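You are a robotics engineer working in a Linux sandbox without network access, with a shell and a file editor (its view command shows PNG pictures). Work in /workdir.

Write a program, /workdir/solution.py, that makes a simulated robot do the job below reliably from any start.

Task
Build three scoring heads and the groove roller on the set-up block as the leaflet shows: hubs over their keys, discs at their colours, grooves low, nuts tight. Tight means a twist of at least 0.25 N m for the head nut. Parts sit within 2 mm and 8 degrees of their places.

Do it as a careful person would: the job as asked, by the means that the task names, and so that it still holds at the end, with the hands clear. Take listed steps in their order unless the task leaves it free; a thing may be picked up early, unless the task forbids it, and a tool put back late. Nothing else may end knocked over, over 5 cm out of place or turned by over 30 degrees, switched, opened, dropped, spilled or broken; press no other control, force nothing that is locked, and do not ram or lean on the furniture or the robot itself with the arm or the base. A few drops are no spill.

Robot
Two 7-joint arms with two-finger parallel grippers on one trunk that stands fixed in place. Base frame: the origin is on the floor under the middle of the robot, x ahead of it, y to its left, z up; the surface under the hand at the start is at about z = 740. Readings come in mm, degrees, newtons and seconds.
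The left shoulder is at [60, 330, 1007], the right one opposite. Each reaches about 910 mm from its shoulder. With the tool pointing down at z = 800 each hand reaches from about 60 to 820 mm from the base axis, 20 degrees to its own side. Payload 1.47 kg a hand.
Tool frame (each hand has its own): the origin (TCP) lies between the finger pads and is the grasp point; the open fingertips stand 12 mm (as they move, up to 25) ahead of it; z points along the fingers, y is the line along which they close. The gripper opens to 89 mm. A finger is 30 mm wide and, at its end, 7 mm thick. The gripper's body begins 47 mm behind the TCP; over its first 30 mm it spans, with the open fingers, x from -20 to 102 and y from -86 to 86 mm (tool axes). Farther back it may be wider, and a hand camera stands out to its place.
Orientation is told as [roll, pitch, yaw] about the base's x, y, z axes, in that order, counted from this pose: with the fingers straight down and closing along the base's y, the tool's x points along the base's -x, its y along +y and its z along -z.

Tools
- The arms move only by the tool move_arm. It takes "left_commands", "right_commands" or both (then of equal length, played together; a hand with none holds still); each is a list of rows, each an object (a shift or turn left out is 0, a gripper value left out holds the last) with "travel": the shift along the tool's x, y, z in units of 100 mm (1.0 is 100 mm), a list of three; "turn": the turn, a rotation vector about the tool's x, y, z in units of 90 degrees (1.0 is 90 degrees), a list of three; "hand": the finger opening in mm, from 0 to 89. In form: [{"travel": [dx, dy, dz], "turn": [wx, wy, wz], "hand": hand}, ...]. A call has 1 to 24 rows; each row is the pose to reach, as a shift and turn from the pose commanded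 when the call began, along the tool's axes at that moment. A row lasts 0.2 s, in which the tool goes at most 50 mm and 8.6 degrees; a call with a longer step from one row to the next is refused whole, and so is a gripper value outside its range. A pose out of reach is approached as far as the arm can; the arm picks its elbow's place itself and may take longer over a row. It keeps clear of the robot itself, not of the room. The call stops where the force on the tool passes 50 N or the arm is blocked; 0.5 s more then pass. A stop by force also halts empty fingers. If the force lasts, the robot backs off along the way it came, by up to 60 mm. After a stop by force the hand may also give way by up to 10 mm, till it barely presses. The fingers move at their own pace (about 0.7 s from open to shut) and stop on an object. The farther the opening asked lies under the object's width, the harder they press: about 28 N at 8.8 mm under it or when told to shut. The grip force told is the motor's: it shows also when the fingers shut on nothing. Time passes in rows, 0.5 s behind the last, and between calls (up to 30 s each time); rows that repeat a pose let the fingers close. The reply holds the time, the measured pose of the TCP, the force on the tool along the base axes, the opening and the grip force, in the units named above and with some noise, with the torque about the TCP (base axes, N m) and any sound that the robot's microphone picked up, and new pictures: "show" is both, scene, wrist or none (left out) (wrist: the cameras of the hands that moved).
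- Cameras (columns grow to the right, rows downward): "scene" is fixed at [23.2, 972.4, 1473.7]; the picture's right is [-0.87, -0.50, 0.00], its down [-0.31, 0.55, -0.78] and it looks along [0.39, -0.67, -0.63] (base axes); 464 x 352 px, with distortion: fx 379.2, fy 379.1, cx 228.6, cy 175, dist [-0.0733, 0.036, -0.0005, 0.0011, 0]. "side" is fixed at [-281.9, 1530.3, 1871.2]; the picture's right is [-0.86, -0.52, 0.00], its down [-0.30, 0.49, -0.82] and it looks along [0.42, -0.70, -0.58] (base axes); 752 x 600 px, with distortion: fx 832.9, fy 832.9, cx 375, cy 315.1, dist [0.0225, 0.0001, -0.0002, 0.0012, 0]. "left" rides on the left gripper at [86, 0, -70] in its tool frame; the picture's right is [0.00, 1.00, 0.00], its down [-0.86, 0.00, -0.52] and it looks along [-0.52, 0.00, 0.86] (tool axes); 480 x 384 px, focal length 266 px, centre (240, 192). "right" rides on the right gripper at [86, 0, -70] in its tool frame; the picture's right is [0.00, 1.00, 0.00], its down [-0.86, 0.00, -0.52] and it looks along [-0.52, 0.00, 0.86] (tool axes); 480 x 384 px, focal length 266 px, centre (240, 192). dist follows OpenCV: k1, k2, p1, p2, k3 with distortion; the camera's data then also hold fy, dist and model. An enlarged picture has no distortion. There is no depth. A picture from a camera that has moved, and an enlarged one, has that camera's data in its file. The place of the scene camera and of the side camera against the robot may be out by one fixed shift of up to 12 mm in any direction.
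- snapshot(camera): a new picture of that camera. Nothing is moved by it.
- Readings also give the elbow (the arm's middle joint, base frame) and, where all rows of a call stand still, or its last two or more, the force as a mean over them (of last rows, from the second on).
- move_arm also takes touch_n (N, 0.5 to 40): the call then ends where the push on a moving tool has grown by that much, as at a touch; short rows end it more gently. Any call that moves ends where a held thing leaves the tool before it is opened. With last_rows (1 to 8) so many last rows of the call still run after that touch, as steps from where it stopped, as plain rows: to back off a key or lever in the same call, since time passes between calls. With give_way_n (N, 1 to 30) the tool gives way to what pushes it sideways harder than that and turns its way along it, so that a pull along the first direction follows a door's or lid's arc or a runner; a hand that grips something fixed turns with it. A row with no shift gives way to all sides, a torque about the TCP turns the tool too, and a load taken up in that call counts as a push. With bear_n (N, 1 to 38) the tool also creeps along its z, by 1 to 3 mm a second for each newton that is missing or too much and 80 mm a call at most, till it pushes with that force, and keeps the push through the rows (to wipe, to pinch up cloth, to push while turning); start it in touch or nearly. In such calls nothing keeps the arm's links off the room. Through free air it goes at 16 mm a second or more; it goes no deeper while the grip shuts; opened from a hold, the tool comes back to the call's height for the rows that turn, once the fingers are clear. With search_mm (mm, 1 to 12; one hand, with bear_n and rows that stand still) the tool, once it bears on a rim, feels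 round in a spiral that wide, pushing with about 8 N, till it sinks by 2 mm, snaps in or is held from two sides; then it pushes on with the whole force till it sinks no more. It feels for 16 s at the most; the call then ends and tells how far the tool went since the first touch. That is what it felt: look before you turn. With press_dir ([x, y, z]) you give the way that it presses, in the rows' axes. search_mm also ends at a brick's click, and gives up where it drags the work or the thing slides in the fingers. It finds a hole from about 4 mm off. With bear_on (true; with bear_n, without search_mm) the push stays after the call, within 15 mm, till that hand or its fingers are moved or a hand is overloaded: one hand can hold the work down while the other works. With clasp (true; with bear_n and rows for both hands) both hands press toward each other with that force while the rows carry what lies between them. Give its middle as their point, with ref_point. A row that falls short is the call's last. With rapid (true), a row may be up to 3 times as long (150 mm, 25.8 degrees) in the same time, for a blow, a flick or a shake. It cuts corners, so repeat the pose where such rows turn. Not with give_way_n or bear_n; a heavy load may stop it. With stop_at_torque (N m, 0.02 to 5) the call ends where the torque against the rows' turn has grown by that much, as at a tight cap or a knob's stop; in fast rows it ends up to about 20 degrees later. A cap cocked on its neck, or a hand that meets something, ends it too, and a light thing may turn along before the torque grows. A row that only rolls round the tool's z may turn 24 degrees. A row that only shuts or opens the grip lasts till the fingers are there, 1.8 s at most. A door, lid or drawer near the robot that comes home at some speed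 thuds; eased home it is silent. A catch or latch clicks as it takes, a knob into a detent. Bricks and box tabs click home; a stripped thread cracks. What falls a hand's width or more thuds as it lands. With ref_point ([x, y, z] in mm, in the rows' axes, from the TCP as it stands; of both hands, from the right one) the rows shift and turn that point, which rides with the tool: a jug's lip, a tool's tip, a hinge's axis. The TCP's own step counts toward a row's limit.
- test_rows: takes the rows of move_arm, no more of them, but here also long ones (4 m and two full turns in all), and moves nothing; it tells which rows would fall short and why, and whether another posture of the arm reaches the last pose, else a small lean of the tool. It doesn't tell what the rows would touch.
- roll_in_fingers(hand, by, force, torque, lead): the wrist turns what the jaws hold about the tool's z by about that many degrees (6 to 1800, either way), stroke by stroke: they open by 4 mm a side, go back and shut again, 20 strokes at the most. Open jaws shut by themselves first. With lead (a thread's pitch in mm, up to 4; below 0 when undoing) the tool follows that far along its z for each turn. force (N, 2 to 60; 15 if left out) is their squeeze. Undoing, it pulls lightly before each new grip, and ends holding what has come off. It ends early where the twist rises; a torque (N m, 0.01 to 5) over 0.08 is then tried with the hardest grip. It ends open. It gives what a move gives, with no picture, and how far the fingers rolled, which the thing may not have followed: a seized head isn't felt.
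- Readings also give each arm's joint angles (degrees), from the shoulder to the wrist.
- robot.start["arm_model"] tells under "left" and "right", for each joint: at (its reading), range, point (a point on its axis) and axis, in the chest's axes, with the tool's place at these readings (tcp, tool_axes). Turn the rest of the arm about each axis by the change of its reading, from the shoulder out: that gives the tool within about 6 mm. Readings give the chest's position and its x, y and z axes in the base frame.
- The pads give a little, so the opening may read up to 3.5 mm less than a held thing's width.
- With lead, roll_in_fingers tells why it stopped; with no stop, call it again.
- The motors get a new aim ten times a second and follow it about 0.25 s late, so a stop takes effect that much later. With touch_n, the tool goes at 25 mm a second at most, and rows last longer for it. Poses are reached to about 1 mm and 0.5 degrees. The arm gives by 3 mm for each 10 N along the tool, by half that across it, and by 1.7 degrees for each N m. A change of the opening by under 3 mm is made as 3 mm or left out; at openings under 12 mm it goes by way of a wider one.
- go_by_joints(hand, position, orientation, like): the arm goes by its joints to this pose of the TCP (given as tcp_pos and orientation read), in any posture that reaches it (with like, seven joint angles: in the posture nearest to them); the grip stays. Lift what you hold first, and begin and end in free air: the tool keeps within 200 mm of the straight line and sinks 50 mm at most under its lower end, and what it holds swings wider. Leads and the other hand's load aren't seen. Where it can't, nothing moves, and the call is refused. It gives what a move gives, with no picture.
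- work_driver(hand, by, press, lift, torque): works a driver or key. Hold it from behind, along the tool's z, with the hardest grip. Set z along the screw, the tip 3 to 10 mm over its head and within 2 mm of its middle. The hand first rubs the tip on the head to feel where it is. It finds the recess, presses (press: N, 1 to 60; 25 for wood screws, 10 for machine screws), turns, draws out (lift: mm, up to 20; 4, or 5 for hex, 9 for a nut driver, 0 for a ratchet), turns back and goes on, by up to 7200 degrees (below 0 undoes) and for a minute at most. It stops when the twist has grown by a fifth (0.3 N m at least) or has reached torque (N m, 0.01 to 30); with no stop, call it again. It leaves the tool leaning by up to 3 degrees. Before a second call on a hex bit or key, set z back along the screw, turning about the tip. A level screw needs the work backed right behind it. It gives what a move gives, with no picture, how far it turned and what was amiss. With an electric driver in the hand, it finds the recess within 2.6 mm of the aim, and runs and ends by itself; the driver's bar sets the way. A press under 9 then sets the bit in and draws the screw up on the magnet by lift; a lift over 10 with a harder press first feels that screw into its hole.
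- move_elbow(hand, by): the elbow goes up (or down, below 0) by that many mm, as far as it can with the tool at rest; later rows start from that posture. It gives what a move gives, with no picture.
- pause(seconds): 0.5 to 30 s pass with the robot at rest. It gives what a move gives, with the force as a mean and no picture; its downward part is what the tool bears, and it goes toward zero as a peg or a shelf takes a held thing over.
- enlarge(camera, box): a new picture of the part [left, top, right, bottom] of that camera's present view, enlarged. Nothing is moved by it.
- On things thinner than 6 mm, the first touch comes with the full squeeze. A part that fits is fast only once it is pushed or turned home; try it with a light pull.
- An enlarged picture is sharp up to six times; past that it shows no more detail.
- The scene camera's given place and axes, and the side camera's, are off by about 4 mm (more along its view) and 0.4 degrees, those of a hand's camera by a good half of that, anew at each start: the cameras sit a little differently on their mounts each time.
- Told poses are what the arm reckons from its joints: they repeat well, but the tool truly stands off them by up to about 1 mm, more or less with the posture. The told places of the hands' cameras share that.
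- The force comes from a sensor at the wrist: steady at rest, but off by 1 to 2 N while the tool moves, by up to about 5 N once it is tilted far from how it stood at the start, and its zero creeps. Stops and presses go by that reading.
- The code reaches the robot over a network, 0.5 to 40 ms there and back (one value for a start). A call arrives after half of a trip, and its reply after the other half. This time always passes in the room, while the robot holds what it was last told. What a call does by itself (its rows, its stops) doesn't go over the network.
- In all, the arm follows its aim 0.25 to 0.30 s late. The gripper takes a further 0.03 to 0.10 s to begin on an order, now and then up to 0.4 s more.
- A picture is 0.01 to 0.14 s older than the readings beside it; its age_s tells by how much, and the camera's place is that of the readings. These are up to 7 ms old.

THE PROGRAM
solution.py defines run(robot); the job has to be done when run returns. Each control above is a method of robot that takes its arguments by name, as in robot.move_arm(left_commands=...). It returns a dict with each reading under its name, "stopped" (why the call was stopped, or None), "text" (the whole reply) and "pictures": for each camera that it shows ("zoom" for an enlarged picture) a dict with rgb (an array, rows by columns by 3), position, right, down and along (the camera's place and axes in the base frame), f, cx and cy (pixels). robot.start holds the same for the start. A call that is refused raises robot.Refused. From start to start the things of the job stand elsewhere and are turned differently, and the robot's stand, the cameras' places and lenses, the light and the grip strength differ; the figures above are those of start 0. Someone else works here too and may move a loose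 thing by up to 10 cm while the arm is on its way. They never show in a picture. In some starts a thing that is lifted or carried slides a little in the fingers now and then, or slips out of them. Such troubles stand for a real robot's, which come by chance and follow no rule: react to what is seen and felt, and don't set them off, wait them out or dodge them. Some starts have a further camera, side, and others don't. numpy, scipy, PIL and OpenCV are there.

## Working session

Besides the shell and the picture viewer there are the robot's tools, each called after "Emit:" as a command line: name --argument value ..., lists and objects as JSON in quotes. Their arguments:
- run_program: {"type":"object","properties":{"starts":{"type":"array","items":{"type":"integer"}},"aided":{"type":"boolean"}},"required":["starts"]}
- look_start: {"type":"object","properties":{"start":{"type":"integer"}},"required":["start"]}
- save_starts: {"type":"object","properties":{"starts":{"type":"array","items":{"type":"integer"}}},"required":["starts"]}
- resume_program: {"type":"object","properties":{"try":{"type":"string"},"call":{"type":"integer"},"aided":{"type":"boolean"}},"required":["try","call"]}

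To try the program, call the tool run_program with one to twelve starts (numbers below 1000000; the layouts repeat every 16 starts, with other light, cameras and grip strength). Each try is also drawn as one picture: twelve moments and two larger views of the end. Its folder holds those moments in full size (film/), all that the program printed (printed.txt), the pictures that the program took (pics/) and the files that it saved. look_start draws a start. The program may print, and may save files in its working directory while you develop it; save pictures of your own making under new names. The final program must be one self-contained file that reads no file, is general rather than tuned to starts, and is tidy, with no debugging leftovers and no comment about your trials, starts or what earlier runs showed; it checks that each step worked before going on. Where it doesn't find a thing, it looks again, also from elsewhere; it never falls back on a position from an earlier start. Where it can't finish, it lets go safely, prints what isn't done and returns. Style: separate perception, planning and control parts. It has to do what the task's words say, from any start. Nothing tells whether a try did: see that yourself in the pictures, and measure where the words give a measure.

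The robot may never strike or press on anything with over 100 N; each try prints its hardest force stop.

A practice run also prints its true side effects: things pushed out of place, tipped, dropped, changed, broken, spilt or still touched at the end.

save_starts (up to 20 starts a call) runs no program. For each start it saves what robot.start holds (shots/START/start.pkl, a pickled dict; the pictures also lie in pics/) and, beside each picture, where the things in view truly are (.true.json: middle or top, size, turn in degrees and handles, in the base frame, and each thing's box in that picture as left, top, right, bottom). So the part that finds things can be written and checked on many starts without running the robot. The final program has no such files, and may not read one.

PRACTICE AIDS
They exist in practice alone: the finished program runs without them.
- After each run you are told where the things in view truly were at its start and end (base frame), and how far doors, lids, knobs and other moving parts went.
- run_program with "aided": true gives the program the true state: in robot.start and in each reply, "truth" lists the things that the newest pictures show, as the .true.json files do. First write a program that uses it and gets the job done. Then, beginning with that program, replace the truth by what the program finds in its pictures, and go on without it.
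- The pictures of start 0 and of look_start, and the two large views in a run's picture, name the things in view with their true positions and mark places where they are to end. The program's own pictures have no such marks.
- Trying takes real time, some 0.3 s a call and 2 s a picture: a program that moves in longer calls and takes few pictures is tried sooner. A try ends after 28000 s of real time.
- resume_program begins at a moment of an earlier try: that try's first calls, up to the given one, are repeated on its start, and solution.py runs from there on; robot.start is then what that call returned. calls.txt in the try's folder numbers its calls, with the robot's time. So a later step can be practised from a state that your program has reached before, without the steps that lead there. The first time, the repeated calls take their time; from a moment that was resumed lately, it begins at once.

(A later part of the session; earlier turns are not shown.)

View /tmp/a.png

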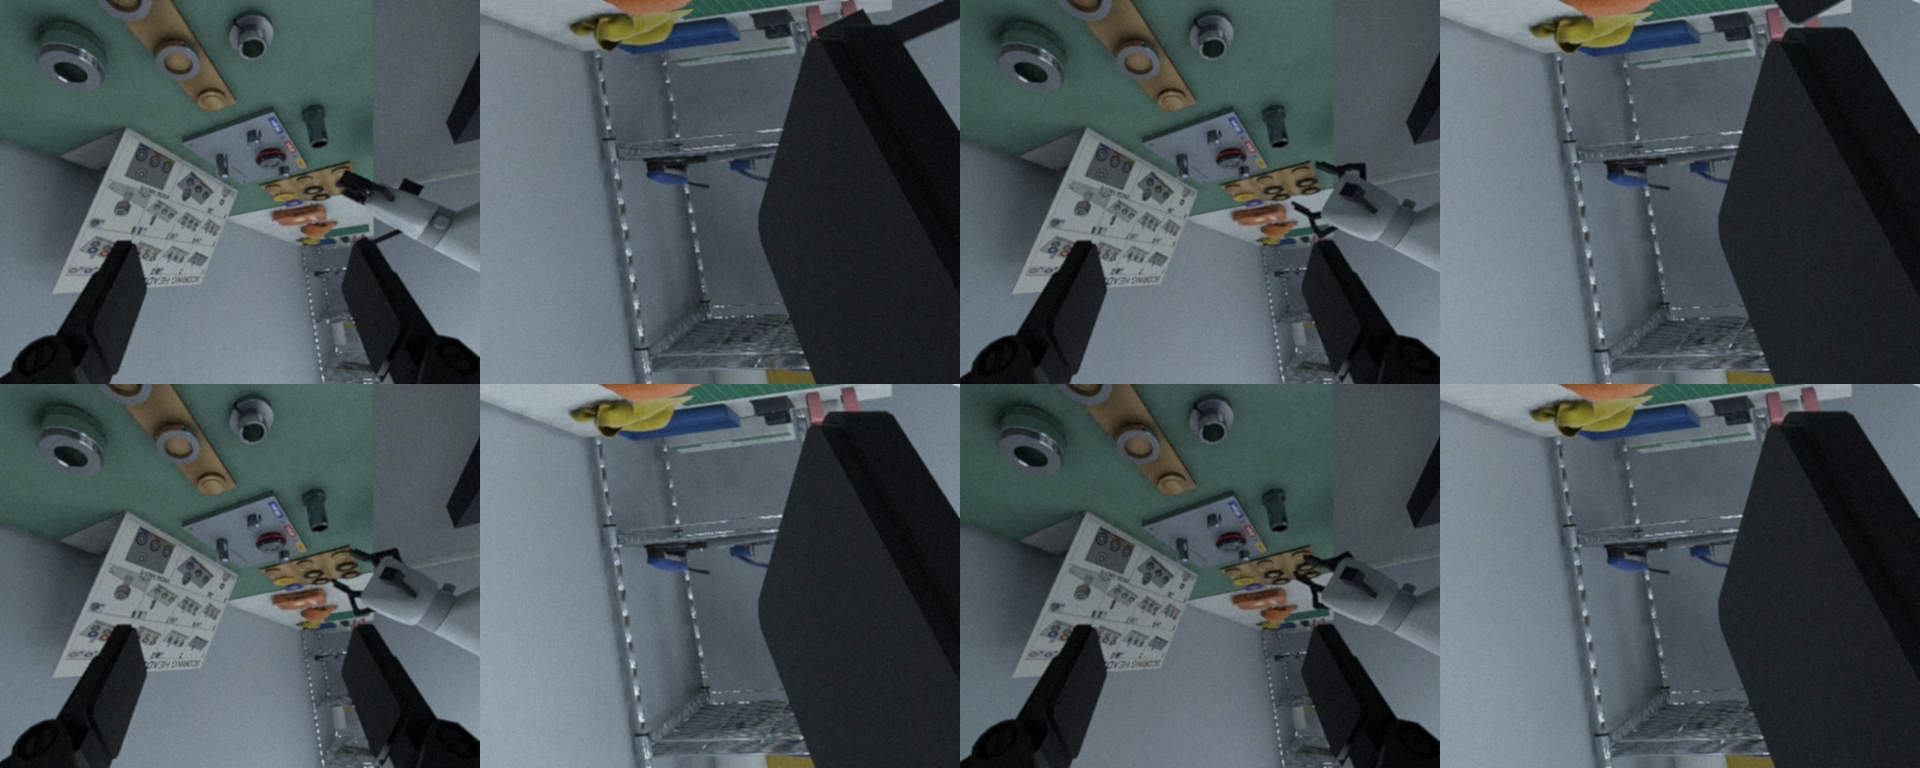

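```bash
cd /workdir; mkdir -p src; cat > /tmp/k.py <<'E'
import numpy as np, cv2, pickle
from scipy.spatial.transform import Rotation
FINGERS_DOWN = np.diag([-1.0, 1.0, -1.0])
def tool_axes(pose):
    return Rotation.from_euler("xyz", np.asarray(pose)[..., 3:], degrees=True).as_matrix() @ FINGERS_DOWN
class ArmModel:
    def __init__(self, start, side):
        model = start["arm_model"][side]
        chest = np.array(start["chest position"]); axes = np.array(start["chest axes"])
        self.sign = 1 if side == "left" else -1
        self.zero = np.array(model["at"])
        self.points = chest + np.array(model["point"]) @ axes
        self.axes = np.array(model["axis"]) @ axes
        self.axes /= np.linalg.norm(self.axes, axis=1)[:, None]
        self.tcp = chest + np.array(model["tcp"]) @ axes
        self.tool = (np.array(model["tool_axes"]) @ axes).T
        self.shoulder = self.points[0]
    def bearing(self, place):
        place = np.asarray(place)
        return np.degrees(np.arctan2(place[..., 1] - self.shoulder[1], place[..., 0] - self.shoulder[0]))
    def forward(self, joints):
        turn = np.tile(np.eye(3), (len(joints), 1, 1)); shift = np.zeros((len(joints), 3))
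        points, axes = [], []
        for point, axis, angle in zip(self.points, self.axes, np.radians(joints - self.zero).T):
            points.append(turn @ point + shift); axes.append(turn @ axis)
            turn = turn @ Rotation.from_rotvec(angle[:, None] * axis).as_matrix()
            shift = points[-1] - turn @ point
        return turn @ self.tcp + shift, turn @ self.tool, np.stack(points, 1), np.stack(axes, 1)
    def solve(self, poses):
        poses = np.atleast_2d(poses); goal = tool_axes(poses)
        bearing = self.bearing(poses[:, :3] - 247 * goal[:, :, 2])
        joints = np.tile([0, 30, 0, 100, 0, 50, 0.0], (len(poses), 1))
        joints[:, 0] = -self.sign * bearing
        joints[:, 6] = self.sign * (poses[:, 5] - bearing) - 180
        for _ in range(25):
            tcp, tool, points, axes = self.forward(joints)
            error = np.hstack([poses[:, :3] - tcp, 300 * Rotation.from_matrix(goal @ tool.transpose(0, 2, 1)).as_rotvec()])
            jac = np.concatenate([np.cross(axes, tcp[:, None] - points), 300 * axes], 2); jac[:, 2] = 0
            step = np.linalg.solve(jac @ jac.transpose(0, 2, 1) + 30 * np.eye(7), jac @ error[..., None])[..., 0]
            joints += np.degrees(step * np.minimum(1, 0.3 / (np.abs(step).max(1, keepdims=True) + 1e-9)))
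            joints[:, 3] = np.clip(joints[:, 3], 30, 178)
        return joints, np.linalg.norm(error, axis=1)
E
cat > /tmp/t.py <<'E'
exec(open('/tmp/k.py').read())
import time
np.set_printoptions(suppress=True,precision=1,linewidth=150)
d=pickle.load(open('shots/0/start.pkl','rb'))
L=ArmModel(d,'left');R=ArmModel(d,'right')
print(L.forward(np.array([[102.5, 43.1, -77.1, 139.1, 62.0, 14.2, -0.7],[31.4, 13.8, -19.4, 119.3, 6.2, 47.7, -151.4],[32.1, 2.3, -23.4, 155.2, 2.0, 22.6, -153.0]]))[0])
for M,P in ((L,[[546.5,219,860,0,35,200],[410,300,775,0,20,180],[740,120,830,0,0,10],[690,20,830,0,0,0],[732,590,775,0,0,90],[732,590,775,0,-8,40],[732,590,775,0,10,200]]),
   (R,[[890,-157,808,0,p,-168] for p in (30,40,50,60,70)]+[[885,-243,768,0,p,-174] for p in (30,40,50,60)]+[[x,y,790,0,45,-180+np.degrees(np.arctan2(y+330,x-60))+k] for x,y in ((480,60),(550,0),(600,-50),(520,150)) for k in (0,60,-60)])):
    t=time.time(); q,e=M.solve(np.array(P,float))
    for p,a,b in zip(P,q,e): print(np.array(p),a,round(b,1))
    print(time.time()-t)
E
python3 /tmp/t.py
```

```text
[[546.4 219.7 859.8]
 [546.7 219.1 860.4]
 [399.9 280.7 765.3]]
[546.5 219.  860.    0.   35.  200. ] [ 14.3   5.    0.  137.8 -70.   20.1  98.1] 0.0
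[410 300 775   0  20 180] [ 20.    1.8   0.  163.7  56.8  -8.  -37.6] 0.2
[740 120 830   0   0  10] [  17.1   62.9    0.    42.6    0.    74.5 -152.8] 0.0
[690  20 830   0   0   0] [  26.2   58.4    0.    50.8    0.    70.8 -153.8] 0.0
[732 590 775   0   0  90] [ -21.2   71.4    0.    36.     0.    72.5 -111.2] 0.0
[732 590 775   0  -8  40] [ -20.5   58.7    0.    61.5   -3.4   52.4 -158.6] 0.0
[732 590 775   0  10 200] [-21.2  56.4   0.   66.5   0.3  47.1  -1.4] 0.0
0.00901937484741211
[ 890 -157  808    0   30 -168] [11.8 87.8  0.  30.   0.2 50.2 -0.3] 33.1
[ 890 -157  808    0   40 -168] [11.8 71.7  0.  47.8  0.4 20.5 -0.6] 0.0
[ 890 -157  808    0   50 -168] [11.9 69.7  0.  58.6  1.8  1.7 -1.9] 0.0
[ 890 -157  808    0   60 -168] [ 11.5  72.3   0.   61.4  -1.9 -13.8   1.6] 0.0
[ 890 -157  808    0   70 -168] [ 11.6  78.3   0.   58.1  -0.8 -26.4   0.6] 0.0
[ 885 -243  768    0   30 -174] [ 6.  77.5  0.  37.8 -0.  34.8  0. ] 0.0
[ 885 -243  768    0   40 -174] [ 6.  70.6  0.  56.9 -0.1 12.5  0.1] 0.0
[ 885 -243  768    0   50 -174] [ 5.8 70.7  0.  64.1 -2.2 -4.8  2.1] 0.0
[ 885 -243  768    0   60 -174] [  6.1  74.4   0.   65.1   0.1 -19.5  -0.1] 0.0
[ 480.    60.   790.     0.    45.  -137.1] [ 42.9  31.5   0.  136.5   0.  -33.   -0. ] 0.0
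[480.   60.  790.    0.   45.  -77.1] [  31.3   31.3    0.   112.8   70.9   45.2 -128.5] 0.0
[ 480.    60.   790.     0.    45.  -197.1] [ 54.5  31.3   0.  112.8 -70.8  45.2 128.5] 0.0
[ 550.    0.  790.    0.   45. -146.] [ 34.   33.1   0.  132.8   0.  -30.9  -0. ] 0.0
[550.   0. 790.   0.  45. -86.] [  22.7   33.7    0.   108.9   69.7   45.6 -126.5] 0.0
[ 550.    0.  790.    0.   45. -206.] [ 45.3  33.7   0.  108.9 -69.6  45.6 126.5] 0.0
[ 600.   -50.   790.     0.    45.  -152.6] [ 27.4  34.8   0.  129.1   0.  -28.8  -0. ] 0.0
[600.  -50.  790.    0.   45.  -92.6] [  16.5   36.2    0.   104.9   68.4   46.  -124.3] 0.0
[ 600.   -50.   790.     0.    45.  -212.6] [ 38.4  36.2   0.  104.9 -68.4  46.  124.3] 0.0
[ 520.   150.   790.     0.    45.  -133.8] [ 46.3  40.7   0.  116.2   0.  -21.9  -0. ] 0.0
[520.  150.  790.    0.   45.  -73.8] [  36.    44.8    0.    90.5   63.8   47.9 -116.9] 0.0
[ 520.   150.   790.     0.    45.  -193.8] [ 56.5  44.8   0.   90.5 -63.8  47.9 116.9] 0.0
0.011318445205688477
```

```bash
cd /workdir; ls; ls dev runs src; cat dev/base.py; echo ------; cat dev/fit0.py; echo ------; cat /tmp/k.py
```

```text
dev
pics
runs
shots
solution.py
src
start0
dev:
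base.py
exp.py
fit0.py
meas.py
mont.py
ortho.py

runs:
002_start0
003_start0
004_start0
005_start0
006_start0
007_start0
008_start0
009_start0

src:
import numpy as np, cv2, pickle
from scipy.spatial.transform import Rotation as Rot
R0=np.diag([-1.,1.,-1.])
def rmat(rpy): return Rot.from_euler('xyz',rpy,degrees=True).as_matrix()@R0
class Arm:
    def __init__(s,robot,side):
        s.robot=robot; s.side=side; s.last=robot.start; s.sync()
    def sync(s):
        s.p=np.array(s.last[s.side+'_tcp_pos'],float); s.R=rmat(s.last[s.side+'_orientation'])
    def rows(s,p,R,step=45,ang=8,hand=None):
        d=s.R.T@(np.array(p,float)-s.p); w=Rot.from_matrix(s.R.T@R).as_rotvec(degrees=True)
        n=max(1,int(np.ceil(max(np.linalg.norm(d)/step,np.linalg.norm(w)/ang))))
        return d,w,n
    def go(s,p,rpy=None,hand=None,step=45,ang=8,hold=0,**kw):
        R=s.R if rpy is None else rmat(rpy)
        p=np.array(p,float)
        while True:
            d,w,n=s.rows(p,R,step,ang)
            m=min(n,24-hold)
            rows=[dict(travel=list(d*(i+1)/n/100),turn=list(w*(i+1)/n/90)) for i in range(m)]
            rows+= [dict(rows[-1]) for _ in range(hold)]
            if hand is not None:
                for r in rows: r['hand']=hand
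            r=s.robot.move_arm(**{s.side+'_commands':rows},**kw); s.last=r
            if r['stopped']:
                print('stopped',r['stopped']); s.sync(); return r
            s.p=s.p+s.R@d*m/n; s.R=s.R@Rot.from_rotvec(w*m/n,degrees=True).as_matrix()
            if m==n: return r
    def show(s,tag=''):
        r=s.last; k=s.side
        print(tag,'cmd',s.p.round(1),'pos',r[k+'_tcp_pos'],r[k+'_orientation'],'F',r[k+'_ft_force'],'M',r[k+'_moment'],'open',r[k+'_opening'],r[k+'_grasp_force'],'t',r['clock'])
def proj(pic,P):
    d=np.array(P,float)-pic['position']
    z=d@pic['along']; return np.array([pic['cx']+pic['f']*(d@pic['right'])/z, pic['cy']+pic['f']*(d@pic['down'])/z]),z
def campose(arm):
    r=arm.last; p=np.array(r[arm.side+'_tcp_pos']); R=rmat(r[arm.side+'_orientation'])
    return dict(position=p+R@[86,0,-70],right=R@[0,1,0],down=R@[-.856,0,-.517],along=R@[-.517,0,.856],f=266.5,cx=240,cy=192)
def zoom(arm,P,half):
    pic=campose(arm)
    uv,z=proj(pic,P); h=min(192,max(32,half*pic['f']/z)); w=h*1.25
    u=np.clip(uv[0],w,480-w); v=np.clip(uv[1],h,384-h)
    return arm.robot.enlarge(camera=arm.side,box=[int(u-w),int(v-h),int(u+w),int(v+h)])['pictures']['zoom']
------
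import numpy as np, cv2
from scipy.spatial.transform import Rotation as Rot
from scipy.optimize import least_squares
UP=np.array([0,0,1.])
# circles (radius, height below top, weight), body: (low, high, r_in, r_out)
SH=dict(
 peg=dict(c=[(10.7,0,1),(12.7,-2,1)],b=[(-25,-2,0,12.7),(-2,0,0,10.7)]),
 hub=dict(c=[(12.85,0,1),(15.15,0,.5),(16.65,-1.5,.5),(25.2,-18.4,.7)],b=[(-28,-18,12.85,25.0),(-18,-1.5,12.85,16.65),(-1.5,0,12.85,15.15)]),
 washer=dict(c=[(16.85,0,1),(32.35,0,1),(32.35,-3.6,.7),(16.85,-3.6,.7)],b=[(-3.6,0,16.85,32.35)]),
 disc=dict(c=[(16.85,0,1),(34.5,-1.1,1)],b=[(-2.3,0,16.85,33)]),
 nut=dict(c=[(16.85,0,1),(25.35,-.5,1)],b=[(-8,0,16.85,24.9)]),
 sleeve=dict(c=[(12.85,0,1),(14.5,0,.5),(15.7,-1.2,.7),(19.5,-54,.5)],b=[(-66,-54,12.85,19.3),(-54,-1.2,12.85,15.7),(-1.2,0,12.85,14.5)]),
 roller=dict(c=[(15.95,-.6,1),(29.5,-.3,1),(33.1,-7.6,.7)],b=[(-40,-7.6,16.6,33),(-7.6,0,16.6,29.3)]),
 collar=dict(c=[(15.95,-.5,1),(21,-.5,1),(21,-12.2,.7),(15.95,-12.2,.7)],b=[(-12.7,0,16.5,20.5)]),
)
class Pic:
    def __init__(s,d):
        s.rgb=d['rgb']; s.c=np.array(d['position'],float)
        s.A=Rot.from_matrix(np.stack([d['right'],d['down'],d['along']],1)).as_matrix()
        s.f=d['f']; s.o=np.array([d['cx']-.5,d['cy']-.5]); s.im={}
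    def proj(s,P):
        q=(P-s.c)@s.A
        return s.o+s.f*q[...,:2]/q[...,2:]
    def blur(s,sg):
        if sg not in s.im: s.im[sg]=cv2.GaussianBlur(16*np.sqrt(s.rgb.astype(np.float32)),(0,0),sg)
        return s.im[sg]
def frame(axis):
    a=np.cross([0,1.,0],axis); a/=np.linalg.norm(a); return np.stack([a,np.cross(axis,a),axis],1)
def outline(sh,pic,top,axis,n=90):
    F=frame(axis); t=np.linspace(0,2*np.pi,n,endpoint=False)
    P=np.concatenate([np.stack([r*np.cos(t),r*np.sin(t),0*t+h],1) for r,h,w in sh['c']])
    T=np.concatenate([np.stack([-np.sin(t),np.cos(t),0*t],1) for _ in sh['c']])
    W=np.concatenate([0*t+w for r,h,w in sh['c']])
    d=(pic.c-top)@F-P; d/=np.linalg.norm(d,axis=1)[:,None]
    S=P[:,None]+d[:,None]*np.r_[.5,1,np.arange(1.5,90,1.5)][:,None]
    r=np.hypot(S[...,0],S[...,1]); hid=np.zeros(len(P),bool)
    for lo,hi,ri,ro in sh['b']: hid|=((S[...,2]>lo)&(S[...,2]<hi)&(r>ri+.05)&(r<ro-.05)).any(1)
    uv=pic.proj(top+P@F.T); h,w=pic.rgb.shape[:2]
    ok=~hid&(uv>3).all(1)&(uv[:,0]<w-4)&(uv[:,1]<h-4)
    return P[ok],T[ok],W[ok]
def edges(pic,P,T,reach,sg):
    uv=pic.proj(P); t=pic.proj(P+.1*T)-uv; t/=np.linalg.norm(t,axis=1)[:,None]; n=np.stack([t[:,1],-t[:,0]],1)
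    k=np.arange(-reach-1.5,reach+1.6,.5); im=pic.blur(sg)
    prof=sum(cv2.remap(im,((uv+a*t)[:,None]+n[:,None]*k[:,None]).astype(np.float32),None,cv2.INTER_LINEAR,borderMode=cv2.BORDER_REPLICATE) for a in(-3,-1,1,3))/4
    g=np.linalg.norm(prof[:,4:]-prof[:,:-4],axis=2)/2; k=k[2:-2]
    pk=(g[:,1:-1]>=g[:,2:])&(g[:,1:-1]>g[:,:-2])
    sc=pk*g[:,1:-1]/(g[:,1:-1]+4)*np.exp(-.5*(k[1:-1]/reach)**2)
    i=sc.argmax(1)+1; j=np.arange(len(i)); a,b,c=g[j,i-1],g[j,i],g[j,i+1]
    off=k[i]+.5*np.clip(.5*(a-c)/np.minimum(a-2*b+c,-1e-6),-1,1)
    return uv+n*off[:,None],n,np.where(sc.max(1)>0,b**2/(b**2+4),0)
def coarse(sh,pic,top,axis,span,dirs):
    P,T,W=outline(sh,pic,top,axis,48); F=frame(axis); P=top+P@F.T; T=T@F.T
    mm=np.linalg.norm(top-pic.c)/pic.f
    for sp,step in ((span,max(span/8,.5)),(max(span/8,.5)*1.5,max(span/40,.2))):
        sg=round(max(1.2,.7*step/mm),1); im=pic.blur(sg)
        gx,gy=cv2.Sobel(im,cv2.CV_32F,1,0)*sg/8,cv2.Sobel(im,cv2.CV_32F,0,1)*sg/8
        a=np.arange(-sp,sp+1e-6,step); D=np.stack(np.meshgrid(*[a]*len(dirs)),-1).reshape(-1,len(dirs))@np.array(dirs)
        t=pic.proj(P+.1*T)-pic.proj(P); t/=np.linalg.norm(t,axis=1)[:,None]
        uv=pic.proj(P+D[:,None]).astype(np.float32)
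        X,Y=cv2.remap(gx,uv,None,cv2.INTER_LINEAR),cv2.remap(gy,uv,None,cv2.INTER_LINEAR)
        e=np.linalg.norm(X*t[:,1:]-Y*t[:,:1],axis=2)-np.linalg.norm(X*t[:,:1]+Y*t[:,1:],axis=2); e=np.maximum(e,0)
        b=D[((e/(e+5))@W).argmax()]; top=top+b; P=P+b
    return top
def fit(kind,pic,top,axis=UP,span=6,free='xyz',ret=False):
    sh=SH[kind]; top=np.array(top,float); axis=np.array(axis,float)
    if span: top=coarse(sh,pic,top,axis,span,frame(axis).T[:2])
    mm=np.linalg.norm(top-pic.c)/pic.f
    for it,reach in enumerate((1.2,.9,.6,.4,.4,.4)):
        F=frame(axis); P,T,W=outline(sh,pic,top,axis); 
        E,N,S=edges(pic,top+P@F.T,T@F.T,max(2,reach/mm),1.2)
        def model(x):
            Q=Rot.from_rotvec(F[:,0]*x[3]/25+F[:,1]*x[4]/25).as_matrix()
            return top+F@x[:3],Q
        def res(x):
            c,Q=model(x); return ((pic.proj(c+P@(Q@F).T)-E)*N).sum(1)*mm
        idx=[i for i,ch in enumerate('xyzab') if ch in free]
        x=np.zeros(5); r0=res(x); J=np.stack([(res(np.eye(5)[i]*.01)-r0)/.01 for i in idx],1); d=np.zeros(len(idx))
        for _ in range(8):
            r=r0+J@d; w=W*S/(1+(r/(reach/4))**2)
            d=np.linalg.solve(J.T@(J*w[:,None])+1e-3*np.eye(len(idx)),-J.T@(w*r0))
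        x[idx]=d; top,Q=model(x); axis=Q@axis
    q=float((W*S*(np.abs(r)<max(.2,mm))).sum()/W.sum())
    if ret: return top,axis,q,(P,E,N,w)
    return top,axis,q
def draw(kind,pic,top,axis=UP):
    P,T,W=outline(SH[kind],pic,top,axis); im=pic.rgb.copy()
    for u in pic.proj(top+P@frame(axis).T): cv2.circle(im,tuple(np.round(u).astype(int)),0,(255,255,0),-1)
    return im
------
import numpy as np, cv2, pickle
from scipy.spatial.transform import Rotation
FINGERS_DOWN = np.diag([-1.0, 1.0, -1.0])
def tool_axes(pose):
    return Rotation.from_euler("xyz", np.asarray(pose)[..., 3:], degrees=True).as_matrix() @ FINGERS_DOWN
class ArmModel:
    def __init__(self, start, side):
        model = start["arm_model"][side]
        chest = np.array(start["chest position"]); axes = np.array(start["chest axes"])
        self.sign = 1 if side == "left" else -1
        self.zero = np.array(model["at"])
        self.points = chest + np.array(model["point"]) @ axes
        self.axes = np.array(model["axis"]) @ axes
        self.axes /= np.linalg.norm(self.axes, axis=1)[:, None]
        self.tcp = chest + np.array(model["tcp"]) @ axes
        self.tool = (np.array(model["tool_axes"]) @ axes).T
        self.shoulder = self.points[0]
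    def bearing(self, place):
        place = np.asarray(place)
        return np.degrees(np.arctan2(place[..., 1] - self.shoulder[1], place[..., 0] - self.shoulder[0]))
    def forward(self, joints):
        turn = np.tile(np.eye(3), (len(joints), 1, 1)); shift = np.zeros((len(joints), 3))
        points, axes = [], []
        for point, axis, angle in zip(self.points, self.axes, np.radians(joints - self.zero).T):
            points.append(turn @ point + shift); axes.append(turn @ axis)
            turn = turn @ Rotation.from_rotvec(angle[:, None] * axis).as_matrix()
            shift = points[-1] - turn @ point
        return turn @ self.tcp + shift, turn @ self.tool, np.stack(points, 1), np.stack(axes, 1)
    def solve(self, poses):
        poses = np.atleast_2d(poses); goal = tool_axes(poses)
        bearing = self.bearing(poses[:, :3] - 247 * goal[:, :, 2])
        joints = np.tile([0, 30, 0, 100, 0, 50, 0.0], (len(poses), 1))
        joints[:, 0] = -self.sign * bearing
        joints[:, 6] = self.sign * (poses[:, 5] - bearing) - 180
        for _ in range(25):
            tcp, tool, points, axes = self.forward(joints)
            error = np.hstack([poses[:, :3] - tcp, 300 * Rotation.from_matrix(goal @ tool.transpose(0, 2, 1)).as_rotvec()])
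            jac = np.concatenate([np.cross(axes, tcp[:, None] - points), 300 * axes], 2); jac[:, 2] = 0
            step = np.linalg.solve(jac @ jac.transpose(0, 2, 1) + 30 * np.eye(7), jac @ error[..., None])[..., 0]
            joints += np.degrees(step * np.minimum(1, 0.3 / (np.abs(step).max(1, keepdims=True) + 1e-9)))
            joints[:, 3] = np.clip(joints[:, 3], 30, 178)
        return joints, np.linalg.norm(error, axis=1)
```

```bash
cd /workdir; cat dev/exp.py; echo ------; cat solution.py | tail -80; echo -----; cat dev/ortho.py; cat dev/mont.py; ls shots/0 shots/0/pics
```

```text
CAL=dict(left=([3.13,1.16,-.08],[.16,-.21,.05]),right=([0,0,0],[0,0,0]))
def tip(w): return np.interp(w,[15,32,42,51,65,69,75,89],[25.5,24.9,24.1,22.8,19.9,19.0,17.3,12.2])
def see(A,kind,P,half,**kw):
    p=Pic(zoom(A,P,half)); t,w=CAL[A.side]; p.c=p.c+p.A@t; p.A=p.A@Rot.from_rotvec(w,degrees=True).as_matrix()
    a,ax,q=fit(kind,p,P,**kw); print('  see',kind,a.round(2),np.degrees(ax[:2]).round(1),round(q,2)); return a,ax
def mv(A,p,yaw,pitch=0,**kw):
    cur=getattr(A,'yaw',0); p0=A.p.copy(); n=int(abs(yaw-cur)//90)+1
    for i in range(1,n+1): r=A.go(p0+(np.array(p)-p0)*i/n,[0,pitch,cur+(yaw-cur)*i/n],**kw)
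    A.yaw=yaw; return r
def pos(A): return np.array(A.last[A.side+'_tcp_pos'])
def pick(A,kind,top,yaw,width,tipz,half):
    top=np.array(top,float)
    mv(A,[top[0],top[1],max(850,top[2]+50)],yaw,hand=min(89,width+16),hold=2)
    a,_=see(A,kind,top,half)
    A.go([a[0],a[1],tipz+tip(width)+8],step=25)
    A.go([a[0],a[1],tipz+tip(width)],step=5,touch_n=5); A.show('down')
    A.go(A.p,hand=width-10,hold=3); A.show('closed')
    b,ax=see(A,kind,a,half,span=3,free='xyzab'); off=b-pos(A)
    A.go(A.p+[0,0,10],step=5); A.go([A.p[0],A.p[1],860],step=30,hold=2); A.show('lifted')
    b,ax=see(A,kind,pos(A)+off,half,span=3,free='xyzab'); print('off',off.round(2),(b-pos(A)).round(2))
    return A.R.T@(b-pos(A))
def put(A,kind,off,T,h,yaw,depth,half,width,err=(0,0,0),touch=8):
    # T: top of the post
    T=np.array(T)+err
    mv(A,[T[0],T[1],860],yaw)
    A.go(T+[0,0,h+6]-A.R@off,hold=2,step=25)
    b,ax=see(A,kind,pos(A)+A.R@off,half,span=3,free='xyzab'); off=A.R.T@(b-pos(A))
    g=T+[0,0,h]-A.R@off
    A.go(g+[0,0,2],step=2,hold=2); A.show('above'); print('   err',(pos(A)-g).round(2))
    for d in depth:
        r=A.go(g-[0,0,d],step=1.5,touch_n=touch,hold=0); A.show('d%.1f'%d); print('   err',(pos(A)-g).round(2))
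        if r['stopped']: break
    see(A,kind,pos(A)+A.R@off,half,span=3,free='xyzab')
    return g,off
def release(A,width):
    A.go(A.p,hand=min(89,width+12),hold=3); A.go([A.p[0],A.p[1],850],step=20,hold=2)
------
    mm=np.linalg.norm(top-pic.c)/pic.f
    for it,reach in enumerate((1.2,.9,.6,.4,.4,.4)):
        F=frame(axis); P,T,W=outline(sh,pic,top,axis); 
        E,N,S=edges(pic,top+P@F.T,T@F.T,max(2,reach/mm),1.2)
        def model(x):
            Q=Rot.from_rotvec(F[:,0]*x[3]/25+F[:,1]*x[4]/25).as_matrix()
            return top+F@x[:3],Q
        def res(x):
            c,Q=model(x); return ((pic.proj(c+P@(Q@F).T)-E)*N).sum(1)*mm
        idx=[i for i,ch in enumerate('xyzab') if ch in free]
        x=np.zeros(5); r0=res(x); J=np.stack([(res(np.eye(5)[i]*.01)-r0)/.01 for i in idx],1); d=np.zeros(len(idx))
        for _ in range(8):
            r=r0+J@d; w=W*S/(1+(r/(reach/4))**2)
            d=np.linalg.solve(J.T@(J*w[:,None])+1e-3*np.eye(len(idx)),-J.T@(w*r0))
        x[idx]=d; top,Q=model(x); axis=Q@axis
    q=float((W*S*(np.abs(r)<max(.2,mm))).sum()/W.sum())
    if ret: return top,axis,q,(P,E,N,w)
    return top,axis,q
def draw(kind,pic,top,axis=UP):
    P,T,W=outline(SH[kind],pic,top,axis); im=pic.rgb.copy()
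    for u in pic.proj(top+P@frame(axis).T): cv2.circle(im,tuple(np.round(u).astype(int)),0,(255,255,0),-1)
    return im
CAL=dict(left=([3.13,1.16,-.08],[.16,-.21,.05]),right=([0,0,0],[0,0,0]))
def tip(w): return np.interp(w,[15,32,42,51,65,69,75,89],[25.5,24.9,24.1,22.8,19.9,19.0,17.3,12.2])
def see(A,kind,P,half,**kw):
    p=Pic(zoom(A,P,half)); t,w=CAL[A.side]; p.c=p.c+p.A@t; p.A=p.A@Rot.from_rotvec(w,degrees=True).as_matrix()
    a,ax,q=fit(kind,p,P,**kw); print('  see',kind,a.round(2),np.degrees(ax[:2]).round(1),round(q,2)); return a,ax
def mv(A,p,yaw,pitch=0,**kw):
    cur=getattr(A,'yaw',0); p0=A.p.copy(); n=int(abs(yaw-cur)//90)+1
    for i in range(1,n+1): r=A.go(p0+(np.array(p)-p0)*i/n,[0,pitch,cur+(yaw-cur)*i/n],**kw)
    A.yaw=yaw; return r
def pos(A): return np.array(A.last[A.side+'_tcp_pos'])
def pick(A,kind,top,yaw,width,tipz,half):
    top=np.array(top,float)
    mv(A,[top[0],top[1],max(850,top[2]+50)],yaw,hand=min(89,width+16),hold=2)
    a,_=see(A,kind,top,half)
    A.go([a[0],a[1],tipz+tip(width)+8],step=25)
    A.go([a[0],a[1],tipz+tip(width)],step=5,touch_n=5); A.show('down')
    A.go(A.p,hand=width-10,hold=3); A.show('closed')
    b,ax=see(A,kind,a,half,span=3,free='xyzab'); off=b-pos(A)
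    A.go(A.p+[0,0,10],step=5); A.go([A.p[0],A.p[1],860],step=30,hold=2); A.show('lifted')
    b,ax=see(A,kind,pos(A)+off,half,span=3,free='xyzab'); print('off',off.round(2),(b-pos(A)).round(2))
    return A.R.T@(b-pos(A))
def put(A,kind,off,T,h,yaw,depth,half,width,err=(0,0,0),touch=8):
    # T: top of the post
    T=np.array(T)+err
    mv(A,[T[0],T[1],860],yaw)
    A.go(T+[0,0,h+6]-A.R@off,hold=2,step=25)
    b,ax=see(A,kind,pos(A)+A.R@off,half,span=3,free='xyzab'); off=A.R.T@(b-pos(A))
    g=T+[0,0,h]-A.R@off
    A.go(g+[0,0,2],step=2,hold=2); A.show('above'); print('   err',(pos(A)-g).round(2))
    for d in depth:
        r=A.go(g-[0,0,d],step=1.5,touch_n=touch,hold=0); A.show('d%.1f'%d); print('   err',(pos(A)-g).round(2))
        if r['stopped']: break
    see(A,kind,pos(A)+A.R@off,half,span=3,free='xyzab')
    return g,off
def release(A,width):
    A.go(A.p,hand=min(89,width+12),hold=3); A.go([A.p[0],A.p[1],850],step=20,hold=2)
def run(robot):
    L=Arm(robot,'left'); L.yaw=65
    L.go([546.8,220,797.5],[0,0,90],hand=62,hold=2); L.go(L.p,hand=0,hold=4); L.show()
    y=90
    for d in [-1]*8+[1]*24:
        y+=d; L.go(L.p,[0,0,y],hold=1); print(y,L.last['left_orientation'],L.last['left_moment'],[l for l in L.last['text'].split('\n') if not l.startswith(('left','right_','chest','clock'))])
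    for t in (0.3,0.6,1.0,1.5,2.5):
        r=robot.roll_in_fingers(hand='left',by=90,force=15,torque=t,lead=1.5); L.last=r; L.sync(); L.show('roll')
        print([l for l in r['text'].split('\n') if not l.startswith(('left_','right_','chest','clock'))], [(k['yaw'],k['centre']) for k in r['truth'] if k['name']=='head nut' or k['name']=='head hub' and k['centre'][2]>760])
        L.go([546.8,220,797.5],[0,0,90],hand=62,hold=2); L.go(L.p,hand=0,hold=4)
    L.go(L.p,hand=70,hold=3); L.go(L.p+[0,0,60]); L.yaw=90
    mv(L,[410,300,850],90)
    for pitch in (-10,10,20,35,50):
        mv(L,[410,300,790],180 if pitch>0 else 90,pitch,hand=42,hold=3)
        L.go([410,300,740],touch_n=3,step=2); L.show('tilt %d'%pitch)
        L.go([410,300,800])
    mv(L,[450,100,1000],180,0)
    R=Arm(robot,'right')
    R.go([450,-160,1000],[0,0,0]); R.go([450,-160,1000],[0,-20,40]); R.go([450,-200,1030],[0,-60,90],hold=2,show='wrist'); R.show()
    for yaw,h in ((180,89),(90,89),(90,65),(90,33)):
        mv(L,[450,100,1000],yaw,0,hand=h,hold=4); R.last=L.last
        robot.snapshot(camera='right'); zoom(R,[450,100,1020],60)
-----
import numpy as np, cv2, pickle
def proj(pic,P):
    d=np.asarray(P,float)-pic['position']; z=d@pic['along']
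    return np.stack([pic['cx']+pic['f']*(d@pic['right'])/z-.5, pic['cy']+pic['f']*(d@pic['down'])/z-.5],-1)
def ortho(pic,z,xr=(1100,250),yr=(800,-600),res=1.5):
    X,Y=np.meshgrid(np.arange(xr[0],xr[1],-res),np.arange(yr[0],yr[1],-res),indexing='ij')
    uv=proj(pic,np.stack([X,Y,0*X+z],-1)).astype(np.float32)
    return cv2.remap(pic['rgb'],uv,None,cv2.INTER_LINEAR)
if __name__=='__main__':
  T=[]
  for s in range(16):
    d=pickle.load(open(f'shots/{s}/start.pkl','rb'))
    a=ortho(d['pictures']['left'],754); b=ortho(d['pictures']['right'],754)
    ym=int((800-(d['left_tcp_pos'][1]+d['right_tcp_pos'][1])/2)/1.5)
    a[:,ym:]=b[:,ym:]
    a=np.ascontiguousarray(a)
    for x in range(300,1100,100): cv2.line(a,(0,int((1100-x)/1.5)),(30,int((1100-x)/1.5)),(255,255,0)); cv2.putText(a,str(x),(30,int((1100-x)/1.5)),0,.4,(255,255,0))
    for y in range(-500,800,100): cv2.putText(a,'|'+str(y),(int((800-y)/1.5),560),0,.4,(255,255,0))
    for sy in (330,-330): cv2.circle(a,(int((800-sy)/1.5),int(1040/1.5)),int(712/1.5),(255,0,0))
    cv2.putText(a,str(s),(100,30),0,1,(255,255,255))
    T.append(a)
    im=ortho(d['pictures']['left'],754,res=1).astype(int)
    blue=((im[...,2]>im[...,0]+50)&(im[...,2]>im[...,1]+25)).astype(np.uint8)
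    n,l,st,c=cv2.connectedComponentsWithStats(cv2.morphologyEx(blue,cv2.MORPH_CLOSE,np.ones((7,7))))
    print(s,[(round(1100-c[i][1]),round(800-c[i][0]),st[i,4]) for i in range(1,n) if 400<st[i,4]<1200])
  cv2.imwrite('/tmp/a.png',np.vstack([np.hstack([T[i],T[j]]) for i,j in ((1,2),(7,10),(13,15))])[:,:,::-1])
import sys
from PIL import Image
out,cols,rot=sys.argv[1],int(sys.argv[2]),int(sys.argv[3]); fs=sys.argv[4:]
ims=[Image.open(f).convert('RGB').rotate(rot,expand=True) for f in fs]
w=max(i.width for i in ims); h=max(i.height for i in ims)
im=Image.new('RGB',(w*cols,h*((len(ims)+cols-1)//cols)))
for i,a in enumerate(ims): im.paste(a,((i%cols)*w,(i//cols)*h))
im.save(out)
shots/0:
pics
start.pkl

shots/0/pics:
000_left.json
000_left.png
000_left.true.json
000_right.json
000_right.png
000_right.true.json
000_scene.json
000_scene.png
000_scene.true.json
000_side.json
000_side.png
000_side.true.json
```

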